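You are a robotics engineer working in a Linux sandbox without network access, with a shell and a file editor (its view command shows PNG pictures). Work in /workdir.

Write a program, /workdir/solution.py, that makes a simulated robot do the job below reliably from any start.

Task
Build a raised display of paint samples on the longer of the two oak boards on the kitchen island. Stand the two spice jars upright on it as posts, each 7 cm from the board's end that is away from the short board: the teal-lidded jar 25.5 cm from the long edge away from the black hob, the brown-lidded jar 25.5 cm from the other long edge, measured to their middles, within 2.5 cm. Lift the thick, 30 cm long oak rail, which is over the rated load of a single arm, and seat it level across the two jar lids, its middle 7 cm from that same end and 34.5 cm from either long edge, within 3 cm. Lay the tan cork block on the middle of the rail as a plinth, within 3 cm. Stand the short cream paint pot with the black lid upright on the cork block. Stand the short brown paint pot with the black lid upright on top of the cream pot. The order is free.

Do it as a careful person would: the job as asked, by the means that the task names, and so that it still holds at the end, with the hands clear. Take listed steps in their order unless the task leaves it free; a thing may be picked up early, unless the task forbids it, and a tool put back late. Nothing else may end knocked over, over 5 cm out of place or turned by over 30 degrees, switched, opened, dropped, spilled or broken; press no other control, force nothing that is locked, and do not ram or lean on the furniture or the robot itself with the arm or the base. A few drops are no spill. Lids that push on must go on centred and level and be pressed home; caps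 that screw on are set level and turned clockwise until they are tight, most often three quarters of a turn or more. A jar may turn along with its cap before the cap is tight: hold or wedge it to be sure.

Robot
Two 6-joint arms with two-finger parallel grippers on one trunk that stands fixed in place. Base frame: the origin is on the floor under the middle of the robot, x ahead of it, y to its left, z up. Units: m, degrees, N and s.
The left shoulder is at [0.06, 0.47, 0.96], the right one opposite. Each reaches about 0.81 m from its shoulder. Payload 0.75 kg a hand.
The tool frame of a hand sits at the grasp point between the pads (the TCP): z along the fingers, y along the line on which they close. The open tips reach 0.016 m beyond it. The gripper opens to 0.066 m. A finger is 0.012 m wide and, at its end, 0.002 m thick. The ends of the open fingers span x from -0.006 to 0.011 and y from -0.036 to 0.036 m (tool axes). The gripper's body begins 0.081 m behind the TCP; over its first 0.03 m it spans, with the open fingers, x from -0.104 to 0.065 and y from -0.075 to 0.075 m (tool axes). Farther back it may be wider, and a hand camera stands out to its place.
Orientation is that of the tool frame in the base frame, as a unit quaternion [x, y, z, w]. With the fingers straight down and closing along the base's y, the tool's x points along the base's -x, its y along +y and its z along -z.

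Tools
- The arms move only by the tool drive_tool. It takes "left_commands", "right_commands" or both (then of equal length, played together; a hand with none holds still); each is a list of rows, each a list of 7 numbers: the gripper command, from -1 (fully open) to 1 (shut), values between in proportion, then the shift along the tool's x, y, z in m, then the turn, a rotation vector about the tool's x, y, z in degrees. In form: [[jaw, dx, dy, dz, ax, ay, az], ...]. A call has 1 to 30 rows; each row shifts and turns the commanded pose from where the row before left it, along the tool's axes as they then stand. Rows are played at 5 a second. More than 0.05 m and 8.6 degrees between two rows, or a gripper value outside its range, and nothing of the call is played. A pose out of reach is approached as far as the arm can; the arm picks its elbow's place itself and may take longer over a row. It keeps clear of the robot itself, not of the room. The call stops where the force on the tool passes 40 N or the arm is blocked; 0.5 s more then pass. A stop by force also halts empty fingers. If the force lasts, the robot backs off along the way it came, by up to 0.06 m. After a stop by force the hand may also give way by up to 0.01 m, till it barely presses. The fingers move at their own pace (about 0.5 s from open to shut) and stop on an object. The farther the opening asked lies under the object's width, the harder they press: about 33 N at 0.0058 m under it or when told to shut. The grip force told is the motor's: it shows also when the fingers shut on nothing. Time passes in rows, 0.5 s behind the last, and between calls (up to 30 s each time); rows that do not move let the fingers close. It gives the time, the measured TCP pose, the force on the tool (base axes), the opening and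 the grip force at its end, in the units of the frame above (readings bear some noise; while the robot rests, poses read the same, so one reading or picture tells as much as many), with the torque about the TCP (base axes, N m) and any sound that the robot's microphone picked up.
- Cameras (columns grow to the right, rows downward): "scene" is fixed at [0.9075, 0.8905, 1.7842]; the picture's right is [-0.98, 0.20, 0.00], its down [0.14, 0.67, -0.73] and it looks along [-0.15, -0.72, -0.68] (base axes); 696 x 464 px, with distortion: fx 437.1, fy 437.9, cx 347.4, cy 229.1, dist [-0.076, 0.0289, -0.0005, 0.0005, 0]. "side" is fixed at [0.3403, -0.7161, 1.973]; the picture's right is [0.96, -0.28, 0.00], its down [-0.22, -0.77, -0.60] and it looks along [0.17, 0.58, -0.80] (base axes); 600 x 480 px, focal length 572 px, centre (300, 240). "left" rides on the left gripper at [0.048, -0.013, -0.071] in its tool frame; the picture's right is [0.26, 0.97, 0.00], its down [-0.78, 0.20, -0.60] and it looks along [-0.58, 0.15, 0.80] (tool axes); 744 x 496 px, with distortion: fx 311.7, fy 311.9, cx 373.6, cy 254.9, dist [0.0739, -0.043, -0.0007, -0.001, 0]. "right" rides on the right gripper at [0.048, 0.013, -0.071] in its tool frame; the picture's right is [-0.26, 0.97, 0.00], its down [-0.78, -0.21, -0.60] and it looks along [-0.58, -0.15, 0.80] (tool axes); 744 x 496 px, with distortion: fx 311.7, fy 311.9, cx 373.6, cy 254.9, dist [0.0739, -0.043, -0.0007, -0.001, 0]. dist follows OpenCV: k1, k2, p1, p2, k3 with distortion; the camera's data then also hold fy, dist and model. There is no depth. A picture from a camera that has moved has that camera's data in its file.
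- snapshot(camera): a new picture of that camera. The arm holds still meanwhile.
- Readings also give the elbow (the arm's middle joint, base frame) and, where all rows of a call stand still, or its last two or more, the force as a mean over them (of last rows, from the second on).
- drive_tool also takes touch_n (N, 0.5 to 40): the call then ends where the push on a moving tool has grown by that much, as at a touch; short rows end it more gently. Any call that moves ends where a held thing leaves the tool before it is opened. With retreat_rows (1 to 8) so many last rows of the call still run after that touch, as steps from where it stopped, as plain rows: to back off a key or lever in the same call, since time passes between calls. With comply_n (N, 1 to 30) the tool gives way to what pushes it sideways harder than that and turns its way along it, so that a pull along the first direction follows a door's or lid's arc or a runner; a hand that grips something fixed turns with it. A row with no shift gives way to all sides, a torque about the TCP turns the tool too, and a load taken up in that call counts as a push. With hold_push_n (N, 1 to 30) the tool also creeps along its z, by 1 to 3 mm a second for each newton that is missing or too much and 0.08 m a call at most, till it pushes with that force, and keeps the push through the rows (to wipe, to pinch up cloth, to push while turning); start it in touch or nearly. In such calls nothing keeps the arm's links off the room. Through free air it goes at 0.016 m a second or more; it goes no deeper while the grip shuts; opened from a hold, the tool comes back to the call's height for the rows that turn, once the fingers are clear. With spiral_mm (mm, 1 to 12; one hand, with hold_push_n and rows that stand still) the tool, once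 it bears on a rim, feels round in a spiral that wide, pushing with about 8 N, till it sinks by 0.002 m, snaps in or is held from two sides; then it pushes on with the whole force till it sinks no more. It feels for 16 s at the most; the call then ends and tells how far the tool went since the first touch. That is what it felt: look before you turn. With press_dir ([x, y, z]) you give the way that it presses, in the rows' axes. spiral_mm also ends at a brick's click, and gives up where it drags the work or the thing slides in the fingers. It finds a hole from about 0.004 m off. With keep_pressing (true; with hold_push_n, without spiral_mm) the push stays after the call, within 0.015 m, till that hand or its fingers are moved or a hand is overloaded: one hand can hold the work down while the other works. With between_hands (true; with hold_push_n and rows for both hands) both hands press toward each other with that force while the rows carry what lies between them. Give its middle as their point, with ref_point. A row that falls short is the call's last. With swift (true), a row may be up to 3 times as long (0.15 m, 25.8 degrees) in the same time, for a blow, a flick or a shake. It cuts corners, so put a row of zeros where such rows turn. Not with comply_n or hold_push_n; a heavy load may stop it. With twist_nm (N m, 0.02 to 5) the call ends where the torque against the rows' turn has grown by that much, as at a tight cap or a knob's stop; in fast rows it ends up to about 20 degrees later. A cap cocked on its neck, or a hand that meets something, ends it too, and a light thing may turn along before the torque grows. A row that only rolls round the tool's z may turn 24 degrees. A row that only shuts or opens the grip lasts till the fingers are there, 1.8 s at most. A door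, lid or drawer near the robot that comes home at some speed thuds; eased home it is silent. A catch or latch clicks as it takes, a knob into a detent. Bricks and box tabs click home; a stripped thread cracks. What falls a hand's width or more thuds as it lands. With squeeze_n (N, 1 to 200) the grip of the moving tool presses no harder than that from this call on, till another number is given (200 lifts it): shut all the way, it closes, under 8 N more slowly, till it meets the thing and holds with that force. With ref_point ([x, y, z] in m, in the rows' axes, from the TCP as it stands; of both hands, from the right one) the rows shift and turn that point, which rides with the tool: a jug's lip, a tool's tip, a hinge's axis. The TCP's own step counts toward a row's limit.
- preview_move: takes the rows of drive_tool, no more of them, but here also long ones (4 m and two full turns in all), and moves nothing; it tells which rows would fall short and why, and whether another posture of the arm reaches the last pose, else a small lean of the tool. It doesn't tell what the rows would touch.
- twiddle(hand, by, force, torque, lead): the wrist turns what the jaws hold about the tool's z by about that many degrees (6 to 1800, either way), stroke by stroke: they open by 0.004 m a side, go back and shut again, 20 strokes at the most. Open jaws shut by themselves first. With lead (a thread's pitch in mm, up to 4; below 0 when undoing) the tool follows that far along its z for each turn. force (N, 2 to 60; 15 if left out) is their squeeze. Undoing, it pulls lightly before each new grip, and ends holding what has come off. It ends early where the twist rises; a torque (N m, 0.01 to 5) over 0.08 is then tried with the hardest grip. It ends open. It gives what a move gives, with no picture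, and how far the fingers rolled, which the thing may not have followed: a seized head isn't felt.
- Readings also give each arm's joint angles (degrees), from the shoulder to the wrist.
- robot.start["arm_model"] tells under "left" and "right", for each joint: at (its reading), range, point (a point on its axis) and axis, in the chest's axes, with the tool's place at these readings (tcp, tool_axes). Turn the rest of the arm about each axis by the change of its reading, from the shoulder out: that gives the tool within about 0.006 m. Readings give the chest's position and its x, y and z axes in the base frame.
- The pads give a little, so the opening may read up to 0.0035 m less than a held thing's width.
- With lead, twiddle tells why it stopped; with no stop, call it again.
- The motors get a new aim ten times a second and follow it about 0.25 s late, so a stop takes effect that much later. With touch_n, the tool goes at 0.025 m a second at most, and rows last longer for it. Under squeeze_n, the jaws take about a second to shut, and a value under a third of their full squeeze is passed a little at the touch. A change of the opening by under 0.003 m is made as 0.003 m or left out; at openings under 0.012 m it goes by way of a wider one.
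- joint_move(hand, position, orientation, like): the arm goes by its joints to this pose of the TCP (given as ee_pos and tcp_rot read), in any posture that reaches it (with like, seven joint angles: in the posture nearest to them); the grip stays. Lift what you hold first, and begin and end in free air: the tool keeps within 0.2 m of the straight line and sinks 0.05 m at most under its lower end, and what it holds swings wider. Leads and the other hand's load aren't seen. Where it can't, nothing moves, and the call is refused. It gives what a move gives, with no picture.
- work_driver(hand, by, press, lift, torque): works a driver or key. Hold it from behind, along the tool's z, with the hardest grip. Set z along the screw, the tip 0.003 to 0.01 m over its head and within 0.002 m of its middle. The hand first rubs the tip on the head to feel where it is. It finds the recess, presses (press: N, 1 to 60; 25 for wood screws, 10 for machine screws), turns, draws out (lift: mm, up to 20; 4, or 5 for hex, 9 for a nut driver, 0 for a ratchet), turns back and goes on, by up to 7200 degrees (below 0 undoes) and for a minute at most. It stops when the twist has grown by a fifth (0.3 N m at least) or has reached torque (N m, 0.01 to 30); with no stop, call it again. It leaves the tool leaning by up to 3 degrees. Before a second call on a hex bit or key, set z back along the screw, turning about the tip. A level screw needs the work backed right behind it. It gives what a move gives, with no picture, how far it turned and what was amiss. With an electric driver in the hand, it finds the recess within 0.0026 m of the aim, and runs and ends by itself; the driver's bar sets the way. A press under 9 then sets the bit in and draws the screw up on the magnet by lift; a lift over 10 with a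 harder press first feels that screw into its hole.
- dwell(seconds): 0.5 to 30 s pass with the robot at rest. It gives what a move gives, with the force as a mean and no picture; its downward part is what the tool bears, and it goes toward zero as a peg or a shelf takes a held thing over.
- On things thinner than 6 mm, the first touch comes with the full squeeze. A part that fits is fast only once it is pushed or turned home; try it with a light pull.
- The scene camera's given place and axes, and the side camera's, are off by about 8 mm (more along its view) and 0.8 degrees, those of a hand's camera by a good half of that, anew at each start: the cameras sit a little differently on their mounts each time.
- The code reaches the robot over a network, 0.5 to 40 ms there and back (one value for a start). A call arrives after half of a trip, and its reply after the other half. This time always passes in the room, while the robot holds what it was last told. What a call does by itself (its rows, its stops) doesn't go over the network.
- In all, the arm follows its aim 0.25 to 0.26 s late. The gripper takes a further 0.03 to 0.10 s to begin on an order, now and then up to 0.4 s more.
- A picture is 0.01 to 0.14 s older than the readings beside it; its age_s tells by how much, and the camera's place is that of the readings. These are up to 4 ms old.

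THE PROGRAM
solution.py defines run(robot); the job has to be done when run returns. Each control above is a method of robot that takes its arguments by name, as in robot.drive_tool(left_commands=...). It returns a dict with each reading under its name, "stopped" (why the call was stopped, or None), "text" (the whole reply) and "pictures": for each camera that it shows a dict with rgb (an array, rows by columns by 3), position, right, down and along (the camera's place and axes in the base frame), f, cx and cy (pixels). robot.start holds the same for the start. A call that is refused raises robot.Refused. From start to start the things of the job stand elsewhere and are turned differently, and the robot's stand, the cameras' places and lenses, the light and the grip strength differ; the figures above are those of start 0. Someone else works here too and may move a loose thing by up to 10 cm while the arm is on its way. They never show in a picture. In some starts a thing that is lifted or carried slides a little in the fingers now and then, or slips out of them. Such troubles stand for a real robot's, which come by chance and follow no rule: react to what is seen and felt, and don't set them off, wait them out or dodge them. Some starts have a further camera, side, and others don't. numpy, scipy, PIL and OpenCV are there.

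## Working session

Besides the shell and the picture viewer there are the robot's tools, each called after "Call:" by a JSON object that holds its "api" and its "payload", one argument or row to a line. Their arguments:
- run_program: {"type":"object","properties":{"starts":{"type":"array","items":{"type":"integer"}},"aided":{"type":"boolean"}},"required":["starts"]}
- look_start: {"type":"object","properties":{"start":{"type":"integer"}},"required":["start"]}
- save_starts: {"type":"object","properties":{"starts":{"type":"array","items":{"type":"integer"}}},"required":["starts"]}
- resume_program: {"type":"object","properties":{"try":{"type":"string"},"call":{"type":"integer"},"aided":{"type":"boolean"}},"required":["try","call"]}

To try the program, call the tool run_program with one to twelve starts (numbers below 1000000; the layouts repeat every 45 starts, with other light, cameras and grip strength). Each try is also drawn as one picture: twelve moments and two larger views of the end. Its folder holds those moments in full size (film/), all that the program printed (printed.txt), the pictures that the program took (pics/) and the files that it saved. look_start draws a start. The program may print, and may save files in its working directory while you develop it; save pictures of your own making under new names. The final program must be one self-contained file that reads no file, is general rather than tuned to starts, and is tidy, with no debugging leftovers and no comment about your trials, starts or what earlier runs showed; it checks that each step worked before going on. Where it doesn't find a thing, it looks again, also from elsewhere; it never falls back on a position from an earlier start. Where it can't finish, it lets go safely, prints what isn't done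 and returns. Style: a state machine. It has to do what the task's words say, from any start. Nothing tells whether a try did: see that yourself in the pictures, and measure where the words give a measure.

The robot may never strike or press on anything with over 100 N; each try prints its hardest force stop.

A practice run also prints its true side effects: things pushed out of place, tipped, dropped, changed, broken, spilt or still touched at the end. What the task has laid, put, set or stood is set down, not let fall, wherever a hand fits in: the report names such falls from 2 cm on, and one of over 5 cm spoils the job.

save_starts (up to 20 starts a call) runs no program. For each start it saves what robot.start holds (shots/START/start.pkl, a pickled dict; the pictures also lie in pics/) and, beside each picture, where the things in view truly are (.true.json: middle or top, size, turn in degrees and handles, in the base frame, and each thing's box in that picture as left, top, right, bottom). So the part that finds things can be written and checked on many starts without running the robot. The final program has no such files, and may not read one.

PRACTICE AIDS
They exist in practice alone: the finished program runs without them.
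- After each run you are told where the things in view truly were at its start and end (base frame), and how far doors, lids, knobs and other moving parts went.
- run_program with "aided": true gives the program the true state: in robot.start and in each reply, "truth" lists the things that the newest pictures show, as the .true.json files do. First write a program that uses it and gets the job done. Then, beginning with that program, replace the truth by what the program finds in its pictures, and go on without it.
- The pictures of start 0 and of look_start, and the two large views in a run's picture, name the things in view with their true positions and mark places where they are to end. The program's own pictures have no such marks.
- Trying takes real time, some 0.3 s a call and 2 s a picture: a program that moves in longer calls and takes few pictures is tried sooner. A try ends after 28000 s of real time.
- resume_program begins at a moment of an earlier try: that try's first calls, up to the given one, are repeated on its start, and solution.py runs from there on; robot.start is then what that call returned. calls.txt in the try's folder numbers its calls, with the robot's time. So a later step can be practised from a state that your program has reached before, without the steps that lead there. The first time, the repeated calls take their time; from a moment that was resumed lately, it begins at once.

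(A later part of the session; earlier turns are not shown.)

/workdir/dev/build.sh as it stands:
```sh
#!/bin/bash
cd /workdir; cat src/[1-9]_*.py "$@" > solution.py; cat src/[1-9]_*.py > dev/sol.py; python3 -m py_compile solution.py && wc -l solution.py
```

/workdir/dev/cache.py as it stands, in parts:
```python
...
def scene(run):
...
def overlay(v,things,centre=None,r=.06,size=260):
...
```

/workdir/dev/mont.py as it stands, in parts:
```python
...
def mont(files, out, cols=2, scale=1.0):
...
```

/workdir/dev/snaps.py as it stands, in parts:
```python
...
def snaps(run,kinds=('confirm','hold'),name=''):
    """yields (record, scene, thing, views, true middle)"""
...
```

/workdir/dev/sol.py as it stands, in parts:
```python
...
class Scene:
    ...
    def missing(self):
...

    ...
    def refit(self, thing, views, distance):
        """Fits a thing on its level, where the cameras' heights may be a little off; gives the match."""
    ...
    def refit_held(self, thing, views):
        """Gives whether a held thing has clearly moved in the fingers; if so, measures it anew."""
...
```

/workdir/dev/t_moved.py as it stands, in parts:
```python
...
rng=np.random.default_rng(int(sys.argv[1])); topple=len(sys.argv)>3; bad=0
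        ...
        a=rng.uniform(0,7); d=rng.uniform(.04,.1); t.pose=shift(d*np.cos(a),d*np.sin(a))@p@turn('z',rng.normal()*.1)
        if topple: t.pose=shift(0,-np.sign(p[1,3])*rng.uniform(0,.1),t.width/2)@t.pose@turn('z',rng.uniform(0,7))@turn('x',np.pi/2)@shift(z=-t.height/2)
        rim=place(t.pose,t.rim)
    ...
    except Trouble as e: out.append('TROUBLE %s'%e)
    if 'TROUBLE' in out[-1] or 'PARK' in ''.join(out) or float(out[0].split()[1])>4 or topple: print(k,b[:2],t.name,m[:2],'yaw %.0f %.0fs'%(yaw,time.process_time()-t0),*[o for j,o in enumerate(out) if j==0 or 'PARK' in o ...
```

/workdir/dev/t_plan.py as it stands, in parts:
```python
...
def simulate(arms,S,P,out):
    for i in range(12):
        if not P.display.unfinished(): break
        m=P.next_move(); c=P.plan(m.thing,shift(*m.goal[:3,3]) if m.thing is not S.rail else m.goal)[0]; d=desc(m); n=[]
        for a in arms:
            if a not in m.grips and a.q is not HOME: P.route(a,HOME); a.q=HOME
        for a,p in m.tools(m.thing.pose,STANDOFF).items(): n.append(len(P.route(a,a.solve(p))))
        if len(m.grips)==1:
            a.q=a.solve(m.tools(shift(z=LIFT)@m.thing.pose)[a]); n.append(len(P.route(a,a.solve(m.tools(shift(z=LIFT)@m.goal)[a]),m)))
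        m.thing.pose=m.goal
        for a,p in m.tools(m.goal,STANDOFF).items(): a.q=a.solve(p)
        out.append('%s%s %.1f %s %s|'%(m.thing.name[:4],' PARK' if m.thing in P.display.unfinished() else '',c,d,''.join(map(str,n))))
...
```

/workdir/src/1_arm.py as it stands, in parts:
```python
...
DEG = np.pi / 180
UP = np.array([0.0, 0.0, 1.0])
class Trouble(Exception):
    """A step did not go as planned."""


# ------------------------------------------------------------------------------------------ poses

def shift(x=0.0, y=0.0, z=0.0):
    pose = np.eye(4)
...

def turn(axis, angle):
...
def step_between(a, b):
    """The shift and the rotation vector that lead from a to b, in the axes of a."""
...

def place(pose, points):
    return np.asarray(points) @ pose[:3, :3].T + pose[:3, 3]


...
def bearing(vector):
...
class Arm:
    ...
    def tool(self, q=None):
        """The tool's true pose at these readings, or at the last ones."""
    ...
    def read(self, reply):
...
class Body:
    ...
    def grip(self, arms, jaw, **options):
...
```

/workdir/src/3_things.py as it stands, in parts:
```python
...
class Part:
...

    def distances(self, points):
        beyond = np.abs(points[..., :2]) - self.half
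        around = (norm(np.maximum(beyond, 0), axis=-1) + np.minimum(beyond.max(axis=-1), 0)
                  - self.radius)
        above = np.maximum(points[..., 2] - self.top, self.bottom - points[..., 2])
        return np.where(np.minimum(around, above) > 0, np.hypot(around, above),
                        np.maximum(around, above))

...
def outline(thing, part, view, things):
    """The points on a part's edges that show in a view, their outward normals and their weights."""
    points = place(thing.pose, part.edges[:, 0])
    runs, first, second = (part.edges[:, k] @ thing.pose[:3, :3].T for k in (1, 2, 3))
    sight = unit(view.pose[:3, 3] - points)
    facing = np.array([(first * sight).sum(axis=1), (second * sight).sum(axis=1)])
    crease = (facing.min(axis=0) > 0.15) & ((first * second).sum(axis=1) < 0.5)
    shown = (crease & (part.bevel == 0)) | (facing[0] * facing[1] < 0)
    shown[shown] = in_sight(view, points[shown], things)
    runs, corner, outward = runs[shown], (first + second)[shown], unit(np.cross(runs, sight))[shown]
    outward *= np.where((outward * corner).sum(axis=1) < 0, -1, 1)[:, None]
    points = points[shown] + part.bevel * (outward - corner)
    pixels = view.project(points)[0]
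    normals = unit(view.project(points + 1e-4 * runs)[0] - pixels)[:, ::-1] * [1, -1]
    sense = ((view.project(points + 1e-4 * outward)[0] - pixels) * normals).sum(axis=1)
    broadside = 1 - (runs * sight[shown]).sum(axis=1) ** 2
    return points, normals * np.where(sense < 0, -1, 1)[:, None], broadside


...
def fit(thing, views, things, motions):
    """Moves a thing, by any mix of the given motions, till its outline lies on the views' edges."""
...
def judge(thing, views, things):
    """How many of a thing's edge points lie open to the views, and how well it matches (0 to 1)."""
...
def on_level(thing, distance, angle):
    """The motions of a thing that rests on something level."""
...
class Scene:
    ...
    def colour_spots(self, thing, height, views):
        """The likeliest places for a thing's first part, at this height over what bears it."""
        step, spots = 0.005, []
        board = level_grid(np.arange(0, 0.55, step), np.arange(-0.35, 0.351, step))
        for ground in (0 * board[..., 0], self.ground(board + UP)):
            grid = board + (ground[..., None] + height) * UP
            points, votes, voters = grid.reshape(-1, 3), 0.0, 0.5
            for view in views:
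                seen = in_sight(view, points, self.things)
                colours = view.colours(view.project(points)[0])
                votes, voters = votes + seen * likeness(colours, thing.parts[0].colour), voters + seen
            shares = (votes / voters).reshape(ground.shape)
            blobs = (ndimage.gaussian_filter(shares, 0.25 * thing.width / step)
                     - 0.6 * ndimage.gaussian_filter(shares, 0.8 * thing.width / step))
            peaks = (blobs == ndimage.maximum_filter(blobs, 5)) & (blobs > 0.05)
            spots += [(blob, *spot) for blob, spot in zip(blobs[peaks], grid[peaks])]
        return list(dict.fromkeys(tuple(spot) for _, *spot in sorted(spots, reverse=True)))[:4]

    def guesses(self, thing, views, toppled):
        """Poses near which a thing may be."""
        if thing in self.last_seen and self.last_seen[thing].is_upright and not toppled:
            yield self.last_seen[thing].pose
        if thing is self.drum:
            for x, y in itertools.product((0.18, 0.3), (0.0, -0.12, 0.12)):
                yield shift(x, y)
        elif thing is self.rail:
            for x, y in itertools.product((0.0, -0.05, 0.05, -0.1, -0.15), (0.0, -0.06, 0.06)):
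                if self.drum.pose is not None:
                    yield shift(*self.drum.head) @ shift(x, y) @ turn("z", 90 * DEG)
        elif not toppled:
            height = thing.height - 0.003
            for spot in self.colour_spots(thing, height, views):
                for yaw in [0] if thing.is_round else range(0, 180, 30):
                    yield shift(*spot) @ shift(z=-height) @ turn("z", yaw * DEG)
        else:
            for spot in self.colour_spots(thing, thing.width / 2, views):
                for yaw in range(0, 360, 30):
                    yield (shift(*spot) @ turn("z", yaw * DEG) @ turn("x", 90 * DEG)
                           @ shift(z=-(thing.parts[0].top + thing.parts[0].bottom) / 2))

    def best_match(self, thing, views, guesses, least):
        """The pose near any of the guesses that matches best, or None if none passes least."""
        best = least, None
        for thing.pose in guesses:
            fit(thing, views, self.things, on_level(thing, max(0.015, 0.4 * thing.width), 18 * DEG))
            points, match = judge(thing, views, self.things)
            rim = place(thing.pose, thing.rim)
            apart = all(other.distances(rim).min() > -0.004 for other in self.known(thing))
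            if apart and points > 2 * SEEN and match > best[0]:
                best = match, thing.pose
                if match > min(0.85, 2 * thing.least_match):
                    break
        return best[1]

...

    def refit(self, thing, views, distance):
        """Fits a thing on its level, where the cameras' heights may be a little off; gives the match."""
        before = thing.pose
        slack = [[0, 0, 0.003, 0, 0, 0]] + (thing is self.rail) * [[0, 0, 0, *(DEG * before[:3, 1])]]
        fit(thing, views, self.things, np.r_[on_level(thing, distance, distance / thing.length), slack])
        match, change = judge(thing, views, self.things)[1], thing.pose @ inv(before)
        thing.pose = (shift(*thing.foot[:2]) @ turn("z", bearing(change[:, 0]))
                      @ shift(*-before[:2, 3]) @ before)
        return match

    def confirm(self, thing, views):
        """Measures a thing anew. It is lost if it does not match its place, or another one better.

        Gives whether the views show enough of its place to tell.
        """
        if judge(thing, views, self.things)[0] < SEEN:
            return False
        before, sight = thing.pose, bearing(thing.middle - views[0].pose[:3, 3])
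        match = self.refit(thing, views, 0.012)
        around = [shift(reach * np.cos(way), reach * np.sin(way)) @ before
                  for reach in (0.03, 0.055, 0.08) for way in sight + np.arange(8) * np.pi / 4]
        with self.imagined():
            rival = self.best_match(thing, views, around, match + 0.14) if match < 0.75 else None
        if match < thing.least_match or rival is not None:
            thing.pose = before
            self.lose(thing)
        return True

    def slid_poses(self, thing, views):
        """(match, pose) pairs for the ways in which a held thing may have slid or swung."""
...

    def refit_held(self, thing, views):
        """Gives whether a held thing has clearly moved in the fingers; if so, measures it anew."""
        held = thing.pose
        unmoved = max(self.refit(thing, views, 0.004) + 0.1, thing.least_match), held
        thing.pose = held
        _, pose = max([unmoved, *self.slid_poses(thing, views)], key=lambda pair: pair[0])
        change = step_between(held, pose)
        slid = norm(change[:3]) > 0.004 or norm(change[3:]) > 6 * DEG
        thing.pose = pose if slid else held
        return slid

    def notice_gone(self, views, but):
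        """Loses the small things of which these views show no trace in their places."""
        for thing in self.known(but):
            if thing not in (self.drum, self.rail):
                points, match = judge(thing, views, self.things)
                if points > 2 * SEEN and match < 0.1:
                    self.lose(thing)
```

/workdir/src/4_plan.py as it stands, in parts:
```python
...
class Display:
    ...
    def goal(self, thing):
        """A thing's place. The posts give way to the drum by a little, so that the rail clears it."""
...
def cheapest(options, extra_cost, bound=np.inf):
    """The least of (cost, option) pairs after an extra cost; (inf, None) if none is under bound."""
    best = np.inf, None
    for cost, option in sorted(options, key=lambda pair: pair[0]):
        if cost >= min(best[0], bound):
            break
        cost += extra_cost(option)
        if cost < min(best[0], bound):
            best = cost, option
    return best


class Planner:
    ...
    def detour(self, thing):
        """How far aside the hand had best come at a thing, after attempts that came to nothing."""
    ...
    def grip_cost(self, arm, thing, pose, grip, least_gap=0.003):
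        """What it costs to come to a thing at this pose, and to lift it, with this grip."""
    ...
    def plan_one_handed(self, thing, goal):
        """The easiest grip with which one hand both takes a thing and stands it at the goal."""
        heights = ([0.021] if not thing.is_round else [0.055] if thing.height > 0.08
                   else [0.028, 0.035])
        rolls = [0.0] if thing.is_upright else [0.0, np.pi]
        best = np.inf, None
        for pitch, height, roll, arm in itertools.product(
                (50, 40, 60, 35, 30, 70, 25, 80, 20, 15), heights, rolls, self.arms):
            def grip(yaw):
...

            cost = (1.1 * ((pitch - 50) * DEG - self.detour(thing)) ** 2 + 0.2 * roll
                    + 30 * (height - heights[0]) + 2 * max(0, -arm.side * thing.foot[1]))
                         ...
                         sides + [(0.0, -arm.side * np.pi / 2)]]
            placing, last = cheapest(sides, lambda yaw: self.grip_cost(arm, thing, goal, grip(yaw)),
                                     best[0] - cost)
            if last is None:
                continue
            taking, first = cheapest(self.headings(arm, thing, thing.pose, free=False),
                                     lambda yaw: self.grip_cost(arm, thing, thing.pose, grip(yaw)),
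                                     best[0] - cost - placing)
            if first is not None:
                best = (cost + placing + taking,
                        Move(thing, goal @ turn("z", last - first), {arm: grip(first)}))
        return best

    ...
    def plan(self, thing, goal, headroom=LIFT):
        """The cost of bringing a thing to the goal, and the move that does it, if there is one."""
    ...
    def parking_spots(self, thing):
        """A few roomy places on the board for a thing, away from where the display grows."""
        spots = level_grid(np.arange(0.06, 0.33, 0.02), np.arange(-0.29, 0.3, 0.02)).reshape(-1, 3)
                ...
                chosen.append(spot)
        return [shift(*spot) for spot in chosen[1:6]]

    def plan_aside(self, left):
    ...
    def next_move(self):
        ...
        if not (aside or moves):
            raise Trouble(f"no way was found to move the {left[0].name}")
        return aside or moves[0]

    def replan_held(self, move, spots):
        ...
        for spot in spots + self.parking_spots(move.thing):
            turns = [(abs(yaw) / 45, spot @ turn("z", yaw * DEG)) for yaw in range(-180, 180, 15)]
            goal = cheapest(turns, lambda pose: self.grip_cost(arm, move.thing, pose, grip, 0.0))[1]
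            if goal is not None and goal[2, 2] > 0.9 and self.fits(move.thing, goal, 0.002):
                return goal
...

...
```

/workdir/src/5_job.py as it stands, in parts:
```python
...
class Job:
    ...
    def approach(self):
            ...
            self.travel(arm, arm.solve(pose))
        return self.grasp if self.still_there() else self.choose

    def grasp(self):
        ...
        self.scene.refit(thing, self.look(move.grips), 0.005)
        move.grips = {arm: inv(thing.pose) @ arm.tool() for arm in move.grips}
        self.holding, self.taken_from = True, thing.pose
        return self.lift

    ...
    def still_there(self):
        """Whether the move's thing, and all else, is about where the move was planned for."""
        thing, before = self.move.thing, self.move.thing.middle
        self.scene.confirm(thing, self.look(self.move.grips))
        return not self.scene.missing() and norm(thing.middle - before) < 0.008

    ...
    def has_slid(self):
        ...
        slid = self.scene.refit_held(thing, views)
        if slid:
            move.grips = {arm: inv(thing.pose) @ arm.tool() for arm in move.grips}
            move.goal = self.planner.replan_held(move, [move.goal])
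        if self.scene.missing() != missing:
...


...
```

```bash
cd /workdir; python3 - <<'E'
p='src/5_job.py'; s=open(p).read()
s=s.replace('''        """Whether the move's thing, and all else, is about where the move was planned for."""''','''        """Measures the move's thing anew; gives whether it is about where it was."""''')
s=s.replace("return not self.scene.missing() and norm(thing.middle - before) < 0.008","return thing.pose is not None and norm(thing.middle - before) < 0.008")
s=s.replace("return self.grasp if self.still_there() else self.choose","return self.grasp if self.still_there() and not self.scene.missing() else self.choose")
open(p,'w').write(s)
E
bash dev/build.sh dev/hook.py dev/tail.py; cd dev; cat > t_slid.py <<'E'
from snaps import *
for run in sys.argv[1:]:
    for s,S,t,V,mid in snaps(run,('hold',)):
        t.pose=s['before']
        if mid is None or not .005<norm(t.middle-mid)<.05: continue
        e=(t.middle-mid)*1000; r=S.refit_held(t,V); print(run[-11:],os.path.basename(V[0].file)[:5],t.name[:7],e.round(),r,((t.middle-mid)*1000).round(),'tilt %.0f'%(np.arccos(min(1,t.pose[2,2]))/DEG))
E
python3 t_slid.py ../runs/011_start12 ../runs/01[234]_* | grep -v "11_start12.*cork"; cat > t_r.py <<'E'
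from snaps import *
ims=[]
for s,S,t,V,mid in list(snaps('../runs/014_start21',('confirm',),'rail'))[3:]:
    yaw=[x for x in s['truth'] if x['name'].startswith('oak pl')][0]['yaw']*DEG
    t.pose=shift(*mid[:2],.103)@turn('z',yaw); ims+=[overlay(v,[t])[:380,110:640] for v in V]; p=t.pose
    for d in (.003,.006,.012): t.pose=p; print(d,S.refit(t,V,d),(t.middle-mid)*1000,(bearing(t.pose[:,0])-yaw)/DEG)
mont(ims,'../view/a.png',4,.75)
E
python3 t_r.py
```

```text
1680 solution.py
011_start12 092_l teal-li [ 5. -6. 25.] True [ 2. -0.  0.] tilt 1
011_start12 096_l teal-li [ 3. -1. -5.] False [ 3. -1. -5.] tilt 0
/012_start2 261_l cream p [ 3. -5. -0.] False [ 3. -5. -0.] tilt 0
/012_start2 268_l cream p [ 5. -4. -2.] False [ 5. -4. -2.] tilt 0
/012_start2 272_l cream p [ 5. -5. -1.] False [ 5. -5. -1.] tilt 1
/013_start1 089_l teal-li [ 5. -3. -1.] False [ 5. -3. -1.] tilt 1
/013_start1 092_l teal-li [ 4. -4.  0.] False [ 4. -4.  0.] tilt 0
013_start10 132_r brown-l [ 1.  1. 16.] True [0. 0. 0.] tilt 0
013_start11 166_l rail [-5.  2.  1.] False [-5.  2.  1.] tilt 0
/013_start3 261_l cream p [ 5. -2. -0.] False [ 5. -2. -0.] tilt 0
/013_start3 266_l cream p [ 5. -3.  0.] False [ 5. -3.  0.] tilt 0
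/013_start4 090_l teal-li [ 5. -3. -1.] False [ 5. -3. -1.] tilt 0
/013_start4 093_l teal-li [ 4. -5.  0.] False [ 4. -5.  0.] tilt 0
/013_start4 097_l teal-li [ 4. -5. -0.] False [ 4. -5. -0.] tilt 0
/013_start5 091_l teal-li [ 3. -5. -1.] False [ 3. -5. -1.] tilt 1
/013_start5 095_l teal-li [ 3. -5. -2.] False [ 3. -5. -2.] tilt 0
/013_start5 099_l teal-li [ 3. -5. -1.] False [ 3. -5. -1.] tilt 0
/013_start5 279_l cream p [ 4. -5. -4.] False [ 4. -5. -4.] tilt 0
/013_start5 283_l cream p [ 3. -5. -3.] False [ 3. -5. -3.] tilt 1
/013_start6 089_l teal-li [ 8. -2. -0.] False [ 8. -2. -0.] tilt 1
/013_start6 093_l teal-li [ 7. -3. -1.] False [ 7. -3. -1.] tilt 0
/013_start6 096_l teal-li [ 7. -3.  0.] False [ 7. -3.  0.] tilt 0
/013_start7 238_l cork bl [-3.  1.  9.] True [-4.  3.  1.] tilt 1
/013_start7 276_l cream p [-5.  2. -1.] False [-5.  2. -1.] tilt 0
/013_start9 089_l teal-li [ 6. -3.  1.] False [ 6. -3.  1.] tilt 0
/013_start9 093_l teal-li [ 5. -4. -0.] False [ 5. -4. -0.] tilt 0
/013_start9 097_l teal-li [ 4. -4. -0.] False [ 4. -4. -0.] tilt 0
/013_start9 218_l cork bl [4. 5. 0.] False [4. 5. 0.] tilt 0
/013_start9 224_l cork bl [ 6. -0. -0.] False [ 6. -0. -0.] tilt 1
/013_start9 227_l cork bl [ 7. -0.  0.] False [ 7. -0.  0.] tilt 0
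/014_start1 089_l teal-li [ 4. -3. -0.] False [ 4. -3. -0.] tilt 1
/014_start1 092_l teal-li [ 4. -4. -1.] False [ 4. -4. -1.] tilt 0
/014_start1 096_l teal-li [ 4. -4.  0.] False [ 4. -4.  0.] tilt 0
/014_start1 205_l cork bl [3. 4. 0.] False [3. 4. 0.] tilt 1
014_start15 089_l teal-li [ 4. -6. -0.] False [ 4. -6. -0.] tilt 1
014_start15 092_l teal-li [ 3. -7.  0.] False [ 3. -7.  0.] tilt 0
014_start15 097_l teal-li [ 4. -7. -0.] False [ 4. -7. -0.] tilt 0
014_start16 124_r brown-l [ 2.  1. 15.] True [ 1.  0. -1.] tilt 0
014_start16 255_l cream p [ 5. -4. -5.] False [ 5. -4. -5.] tilt 0
014_start16 259_l cream p [ 5. -4. -5.] False [ 5. -4. -5.] tilt 0
014_start18 179_l rail [-8.  1.  2.] True [ 1. -1.  2.] tilt 0
014_start18 183_l rail [-8.  2.  2.] False [-8.  2.  2.] tilt 0
014_start20 130_r brown-l [1. 1. 8.] True [-0. -1.  1.] tilt 0
014_start21 093_l teal-li [ 4. -1. 18.] True [0. 2. 1.] tilt 0
014_start21 185_l rail [5. 4. 2.] False [5. 4. 2.] tilt 0
014_start21 190_l rail [-4.  4.  2.] True [2. 0. 2.] tilt 0
014_start21 197_l rail [-6.  4.  4.] True [2. 1. 4.] tilt 0
014_start22 090_l teal-li [ 4. -4. -1.] False [ 4. -4. -1.] tilt 0
014_start22 094_l teal-li [ 3. -4. -0.] False [ 3. -4. -0.] tilt 0
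014_start22 097_l teal-li [ 3. -4. -0.] False [ 3. -4. -0.] tilt 0
014_start23 089_l teal-li [ 6. -5. -0.] True [-0.  0.  0.] tilt 0
/014_start9 089_l teal-li [ 9. -0.  0.] False [ 9. -0.  0.] tilt 1
/014_start9 093_l teal-li [ 9. -2. -0.] False [ 9. -2. -0.] tilt 0
/014_start9 097_l teal-li [ 8. -2. -0.] False [ 8. -2. -0.] tilt 0
0.003 0.9282422090208768 [1.07 1.33 0.  ] -0.33622187937275844
0.006 0.915931516013863 [1.05 2.84 0.  ] 0.4548915969869191
0.012 0.9177592949667821 [1.11 1.64 0.  ] -0.1711135527798322
0.003 0.7906820419779462 [1.06 3.03 0.  ] -0.01612784036869211
0.006 0.7521612680919871 [3.19 2.41 0.  ] 0.9213983770850236
0.012 0.818665233044422 [0.57 1.76 0.  ] -0.13155352572797988
```

View /workdir/view/a.png

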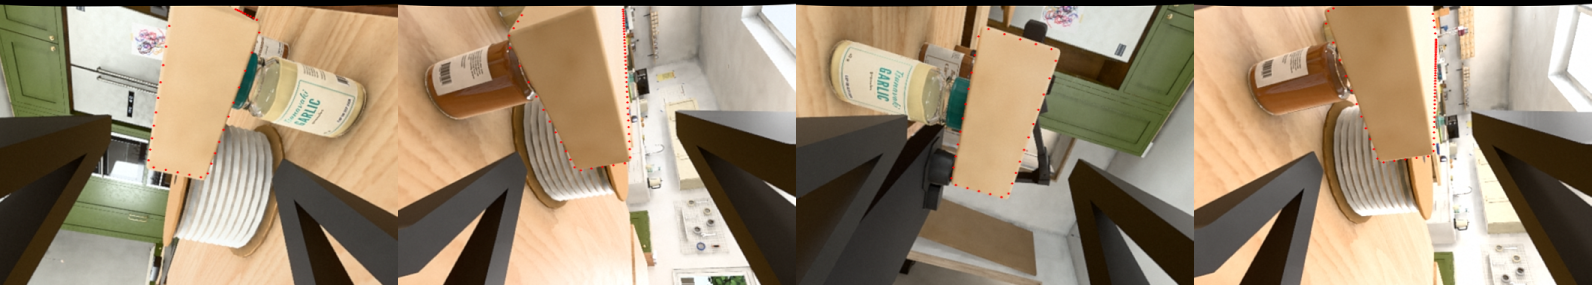

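```bash
cd /workdir; python3 - <<'E'
p='src/3_things.py'; s=open(p).read()
a=s.index('    def refit(self'); b=s.index('    def confirm(self')
s=s[:a]+'''    def refit(self, thing, views, distance):
        """Fits a thing on its level, though the cameras' heights are a little off; gives the match."""
        before, best = thing.pose, (-1.0, thing.pose)
        slack = [[0, 0, 0.003, 0, 0, 0]] + (thing is self.rail) * [[0, 0, 0, *(DEG * before[:3, 1])]]
        motions = np.r_[on_level(thing, distance, distance / thing.length), slack]
        for share in (0.4, 1.0, 0.5, 0.25):
            thing.pose = best[1]
            fit(thing, views, self.things, share * motions)
            best = max(best, (judge(thing, views, self.things)[1], thing.pose), key=first)
        match, pose = best
        thing.pose = (shift(*pose[:2, 3]) @ turn("z", bearing(pose @ inv(before)[:, 0]))
                      @ shift(*-before[:2, 3]) @ before)
        return match

'''+s[b:]
a=s.index('    def refit_held'); b=s.index('    def notice_gone')
s=s[:a]+'''    def refit_held(self, thing, views):
        """Measures a held thing anew; gives whether it has moved in the fingers by much."""
        held = thing.pose
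        nearby = max(self.refit(thing, views, 0.004) + 0.1, thing.least_match), thing.pose
        thing.pose = held
        thing.pose = max([nearby, *self.slid_poses(thing, views)], key=first)[1]
        change = step_between(held, thing.pose)
        return norm(change[:3]) > 0.005 or norm(change[3:]) > 6 * DEG

'''+s[b:]
s=s.replace("runs, first, second = (part.edges","runs, one, other = (part.edges").replace("np.array([(first * sight).sum(axis=1), (second * sight).sum(axis=1)])","np.array([(one * sight).sum(axis=1), (other * sight).sum(axis=1)])").replace("((first * second).sum","((one * other).sum").replace("(first + second)[shown]","(one + other)[shown]")
open(p,'w').write(s)
p='src/1_arm.py'; s=open(p).read()
s=s.replace('''    """A step did not go as planned."""
''','''    """A step did not go as planned."""


def first(pair):
    return pair[0]
''')
open(p,'w').write(s)
p='src/4_plan.py'; s=open(p).read()
s=s.replace("sorted(options, key=lambda pair: pair[0])","sorted(options, key=first)")
s=s.replace("placing, last = cheapest","placing, end = cheapest").replace("if last is None:","if end is None:").replace("taking, first = cheapest","taking, start = cheapest").replace("if first is not None:","if start is not None:").replace('turn("z", last - first), {arm: grip(first)}','turn("z", end - start), {arm: grip(start)}')
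open(p,'w').write(s)
p='src/5_job.py'; s=open(p).read()
s=s.replace('''        if slid:
            move.grips = {arm: inv(thing.pose) @ arm.tool() for arm in move.grips}
''','''        move.grips = {arm: inv(thing.pose) @ arm.tool() for arm in move.grips}
        if slid:
''')
open(p,'w').write(s)
E
grep -n "first" src/*.py | cut -c1-120; bash dev/build.sh dev/hook.py dev/tail.py; cd dev; python3 t_err.py "" confirm ../runs/01[24]_* ../runs/013_start{3,5,6,7,8,1?};  python3 t_err.py "" hold ../runs/01[24]_* ../runs/013_start{3,5,6,7,8,1?} | cut -c1-130
```

```text
src/1_arm.py:3:The arms read their own poses some millimetres and degrees wrong, so the program first calibrates
src/1_arm.py:31:def first(pair):
src/1_arm.py:252:        for first in range(0, max(map(len, rows.values())), 30):
src/1_arm.py:253:            self.call("drive_tool", **{key: series[first:first + 30]
src/3_things.py:121:    """A thing on the board, framed at the middle of its foot. Its first part tells it best."""
src/3_things.py:331:        """The likeliest places for a thing's first part, at this height over what bears it."""
src/3_things.py:398:            best = max(best, (judge(thing, views, self.things)[1], thing.pose), key=first)
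src/3_things.py:443:        thing.pose = max([nearby, *self.slid_poses(thing, views)], key=first)[1]
src/4_plan.py:92:    for cost, option in sorted(options, key=first):
src/4_plan.py:274:        """The goal at the first of these spots that a thing can get, as it now lies in the hand."""
src/5_job.py:80:        """Looks for a missing thing: around its last place first, then all over the board."""
1686 solution.py
teal-lidded jar 96 x[1.1 2.4 2.8] y[0.6 1.9 2.7] yaw[0. 0. 0.] match [0.78 0.89 0.92]
brown-lidded jar 96 x[1.  2.8 6.2] y[1.3 2.8 4. ] yaw[0. 0. 0.] match [0.78 0.8  0.87]
cream pot 102 x[1.1 2.7 3.7] y[0.8 2.2 3. ] yaw[0. 0. 0.] match [0.7  0.73 0.88]
rail 98 x[0.9 2.3 3.1] y[0.8 2.6 2.8] yaw[0.4 0.9 1.7] match [0.63 0.77 0.9 ]
cork block 92 x[1.4 3.6 4.9] y[0.8 2.2 8.3] yaw[0.3 0.8 2.1] match [0.66 0.82 0.9 ]
brown pot 92 x[1.3 3.6 4.2] y[1.2 3.  3.8] yaw[0. 0. 0.] match [0.75 0.81 0.89]
   SLID /013_start7 cork block 246_left.png [-3.2   4.42  0.94]
   SLID /013_start7 cork block 249_left.png [-3.87  4.13  1.68]
teal-lidded jar 75 x[0.8 2.1 2.4] y[0.8 2.9 3.4] yaw[0. 0. 0.] match [0.68 0.79 0.87]
brown-lidded jar 74 x[0.9 3.6 4.5] y[1.  2.1 3.2] yaw[0. 0. 0.] match [0.72 0.79 0.9 ]
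cream pot 75 x[1.  3.1 4. ] y[0.8 1.9 2.3] yaw[0. 0. 0.] match [0.74 0.8  0.89]
rail 73 x[1.  2.3 4.2] y[0.8 1.8 3. ] yaw[0.2 0.6 1.1] match [0.68 0.73 0.85]
cork block 67 x[0.8 3.3 4.9] y[1.3 2.7 4.2] yaw[0.5 1.1 1.6] match [0.7  0.78 0.87]
brown pot 70 x[0.9 2.  3.6] y[0.9 2.  3. ] yaw[0. 0. 0.] match [0.66 0.74 0.89]
```

```bash
cd /workdir; python3 - <<'E'
p='src/1_arm.py'; s=open(p).read()
s=s.replace("for first in range(0, max(map(len, rows.values())), 30):","for begin in range(0, max(map(len, rows.values())), 30):").replace("series[first:first + 30]","series[begin:begin + 30]")
s=s.replace('''def place(pose, points):''','''def spun(pose, angle):
    """The pose turned about the vertical through its origin."""
    return shift(*pose[:3, 3]) @ turn("z", angle) @ shift(*-pose[:3, 3]) @ pose


def place(pose, points):''')
open(p,'w').write(s)

p='src/3_things.py'; s=open(p).read()
s=s.replace('''        thing.pose = (shift(*pose[:2, 3]) @ turn("z", bearing(pose @ inv(before)[:, 0]))
                      @ shift(*-before[:2, 3]) @ before)
''','''        thing.pose = shift(*(pose - before)[:2, 3]) @ spun(before, bearing(pose @ inv(before)[:, 0]))
''')
s=s.replace('''    def distances(self, points):
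        local =''','''    def tipped(self, spot, yaw, tilt):
        """The thing's pose when it rests on a spot with its top tipped towards yaw."""
        pose = turn("z", yaw) @ turn("y", tilt) @ shift(z=-self.height / 2)
        return shift(*spot) @ shift(z=-place(pose, self.rim)[:, 2].min()) @ pose

    def distances(self, points):
        local =''')
a=s.index('            for spot in self.colour_spots(thing, thing.width / 2, views):'); b=s.index('    def best_match')
s=s[:a]+'''            lid = (thing.parts[0].top + thing.parts[0].bottom - thing.height) / 2
            for spot in self.colour_spots(thing, thing.width / 2, views):
                yield thing.tipped(spot, 0.0, np.pi)
                for yaw in range(0, 360, 30):
                    yield thing.tipped(spot, yaw * DEG, np.pi / 2) @ shift(z=-lid)

'''+s[b:]
s=s.replace('''            height = thing.height - 0.003
            for spot in self.colour_spots(thing, height, views):''','''            for spot in self.colour_spots(thing, thing.height - 0.003, views):''')
s=s.replace('''yield shift(*spot) @ shift(z=-height) @ turn("z", yaw * DEG)''','''yield thing.tipped(spot, yaw * DEG, 0.0)''')
s=s.replace('''zip(blobs[peaks], grid[peaks])]''','''zip(blobs[peaks], grid[peaks] - height * UP)]''')
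s=s.replace('''"""The likeliest places for a thing's first part, at this height over what bears it."""''','''"""The spots over which a thing's first part is likeliest to be, at this height."""''')
open(p,'w').write(s)

p='src/4_plan.py'; s=open(p).read()
s=s.replace('''        best = np.inf, None
        for pitch, height, roll, arm in itertools.product(
                (50, 40, 60, 35, 30, 70, 25, 80, 20, 15), heights, rolls, self.arms):
''','''        pitches = (50, 40, 60, 35, 30, 70, 25, 80, 20, 15, 8)
        if goal[2, 2] < 0.7:
            heights, pitches = [thing.height / 2], (-15, 0, -30, 15, -45, 30, -60)
        best = np.inf, None
        for pitch, height, roll, arm in itertools.product(pitches, heights, rolls, self.arms):
''')
s=s.replace("(1.1 * ((pitch - 50) * DEG - self.detour(thing)) ** 2 + 0.2 * roll","(1.1 * ((pitch - pitches[0]) * DEG - self.detour(thing)) ** 2 + 0.2 * roll")
s=s.replace('''        return [shift(*spot) for spot in chosen[1:6]]
''','''        ways = [(0, 0)] + (not thing.is_upright) * [(180, 90), (130, 90), (-130, 90), (0, 90)]
        return [thing.tipped(spot, yaw * DEG, tilt * DEG) for yaw, tilt in ways for spot in chosen[1:5]]
''')
s=s.replace('''"""A few roomy places on the board for a thing, away from where the display grows."""''','''"""Poses for a thing in roomy places off the display; a toppled one may lie there, too."""''')
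s=s.replace('''(abs(yaw) / 45, spot @ turn("z", yaw * DEG))''','''(abs(yaw) / 45, spun(spot, yaw * DEG))''').replace("goal is not None and goal[2, 2] > 0.9 and","goal is not None and")
open(p,'w').write(s)
p='dev/t_plan.py'; s=open(p).read()
s=s.replace("c=P.plan(m.thing,shift(*m.goal[:3,3]) if m.thing is not S.rail else m.goal)[0]","c=sum(P.grip_cost(a,m.thing,p,g) for a,g in m.grips.items() for p in (m.thing.pose,m.goal))")
open(p,'w').write(s)
p='dev/t_moved.py'; s=open(p).read()
s=s.replace("t.pose=shift(0,-np.sign(p[1,3])*rng.uniform(0,.1),t.width/2)@t.pose@turn('z',rng.uniform(0,7))@turn('x',np.pi/2)@shift(z=-t.height/2)","t.pose=t.tipped(t.foot,rng.uniform(0,7),np.pi/2 if i<4 or rng.random()<.8 else np.pi)").replace("'yaw %.0f %.0fs'%(yaw,","'yaw %.0f z%.0f %.0fs'%(yaw,m[2]*1000,")
open(p,'w').write(s)
E
bash dev/build.sh dev/hook.py dev/tail.py; cd dev; (timeout 550 python3 t_moved.py 3 14 t > /tmp/a.txt & timeout 550 python3 t_moved.py 4 14 t > /tmp/b.txt; wait; cat /tmp/a.txt /tmp/b.txt | sed 's/no way was found to move the//;s/-lidded//g' | cut -c1-150)
```

```text
1698 solution.py
36 [0.34 0.04] teal jar [0.06 0.15] yaw -95 z21 7s teal 0.7 l p15 h58 y85>-29 12|
23 [0.34 0.04] brown pot [ 0.07 -0.22] yaw -63 z20 1s brow 0.7 r p35 h30 y117>55 13|
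29 [0.34 0.04] brown jar [ 0.11 -0.24] yaw -31 z21 6s brow 3.7 r p20 h58 y149>35 13|
41 [0.34 0.04] cream pot [0.28 0.15] yaw -19 z20 6s TROUBLE  cream pot
40 [0.34 0.14] cream pot [0.2  0.22] yaw -11 z20 3s crea 2.1 l p8 h31 y169>-13 14|
23 [0.34 0.04] cream pot [0.21 0.26] yaw 72 z20 2s crea 1.1 l p40 h30 y-108>-51 13|
8 [0.34 0.04] brown pot [ 0.13 -0.26] yaw 29 z20 1s brow 1.0 r p8 h31 y-151>25 14|
15 [0.34 0.04] brown pot [ 0.12 -0.27] yaw 78 z20 1s brow 0.8 r p8 h25 y-102>25 13|
28 [0.34 0.04] brown pot [ 0.1  -0.25] yaw -19 z24 8s brow PARK 0.8 r p45 h26 y63>130 12|
42 [ 0.34 -0.01] brown pot [ 0.07 -0.23] yaw 21 z20 5s brow PARK 4.8 r p60 h27 y21>180 13|
28 [0.34 0.04] cream pot [0.2  0.15] yaw -150 z20 7s TROUBLE  cream pot
30 [0.4  0.04] brown jar [ 0.05 -0.12] yaw 153 z21 7s brow 0.5 r p40 h57 y-27>16 12|
13 [0.34 0.09] brown pot [ 0.09 -0.25] yaw 90 z20 1s brow 2.0 r p8 h25 y-90>28 14|
29 [0.34 0.04] brown pot [ 0.1  -0.25] yaw -5 z24 7s brow PARK 0.8 r p45 h26 y64>130 12|
32 [ 0.4  -0.01] brown pot [ 0.1  -0.33] yaw -142 z24 7s brow PARK 0.9 r p60 h21 y46>130 11|
2 [0.4  0.04] cream pot [0.05 0.2 ] yaw 148 z24 10s crea PARK 1.4 l p45 h26 y-46>-130 12|
25 [0.34 0.04] brown pot [ 0.09 -0.23] yaw 18 z20 5s brow PARK 5.5 r p60 h27 y18>180 13|
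4 [0.34 0.04] teal jar [0.11 0.23] yaw 13 z21 15s cork PARK 1.6 l p30 h24 y-0>-73 13|
1 [0.34 0.04] cream pot [0.21 0.23] yaw 77 z20 2s crea 0.7 l p40 h30 y-103>-51 13|
21 [0.4  0.04] cream pot [0.31 0.31] yaw -5 z20 8s TROUBLE  cream pot
23 [0.34 0.04] brown pot [ 0.15 -0.27] yaw -31 z20 1s brow 0.9 r p8 h31 y149>25 13|
38 [0.4  0.09] cream pot [0.13 0.33] yaw -160 z24 10s crea PARK 0.9 l p60 h21 y-37>-130 12|
38 [0.4  0.09] brown pot [ 0.16 -0.31] yaw 32 z20 5s brow PARK 4.8 r p75 h27 y32>180 12|
11 [0.34 0.04] cream pot [0.17 0.25] yaw 149 z20 1s crea 0.8 l p35 h30 y-31>-51 13|
37 [0.34 0.09] cream pot [0.21 0.18] yaw 25 z20 6s TROUBLE  cream pot
42 [ 0.34 -0.01] teal jar [0.06 0.17] yaw 117 z21 7s teal 0.6 l p20 h58 y-63>-63 12|
10 [0.34 0.04] cream pot [0.24 0.16] yaw -107 z20 6s TROUBLE  cream pot
31 [0.4  0.09] brown jar [ 0.14 -0.21] yaw 142 z21 13s brow 1.3 r p60 h54 y-38>64 12|
```

```bash
cd /workdir; wc -l src/*.py; ls dev runs
```

```text
  328 src/1_arm.py
  177 src/2_view.py
  459 src/3_things.py
  341 src/4_plan.py
  307 src/5_job.py
 1612 total
dev:
X.npy
ba.pkl
ba.py
brief.sh
build.sh
cache.py
exp1.py
exp2.py
fit2.py
fitarm.py
fric.py
gauge.py
hook.py
kin.py
mont.py
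offl.py
params.pkl
servo_stats.py
sfm.py
snaps.py
sol.py
t_absent.py
t_board.py
t_cal.py
t_cols.py
t_cork.py
t_crops.py
t_dims.py
t_err.py
t_fit.py
t_moved.py
t_ortho.py
t_plan.py
t_pot.py
t_r.py
t_search.py
t_show.py
t_slid.py
t_snaps.py
t_worst.py
tail.py
tracks.pkl
true_views.pkl

runs:
004_start0
005_start0
005_start1
005_start12
005_start3
006_start0
007_start1
007_start26
007_start40
008_start1
008_start2
008_start31
008_start32
008_start37
008_start44
008_start5
008_start8
009_start12
010_start12
011_start12
011_start2
012_start0
012_start12
012_start2
013_start1
013_start10
013_start11
013_start13
013_start14
013_start3
013_start4
013_start5
013_start6
013_start7
013_start8
013_start9
014_start1
014_start15
014_start16
014_start17
014_start18
014_start19
014_start20
014_start21
014_start22
014_start23
014_start4
014_start9
```

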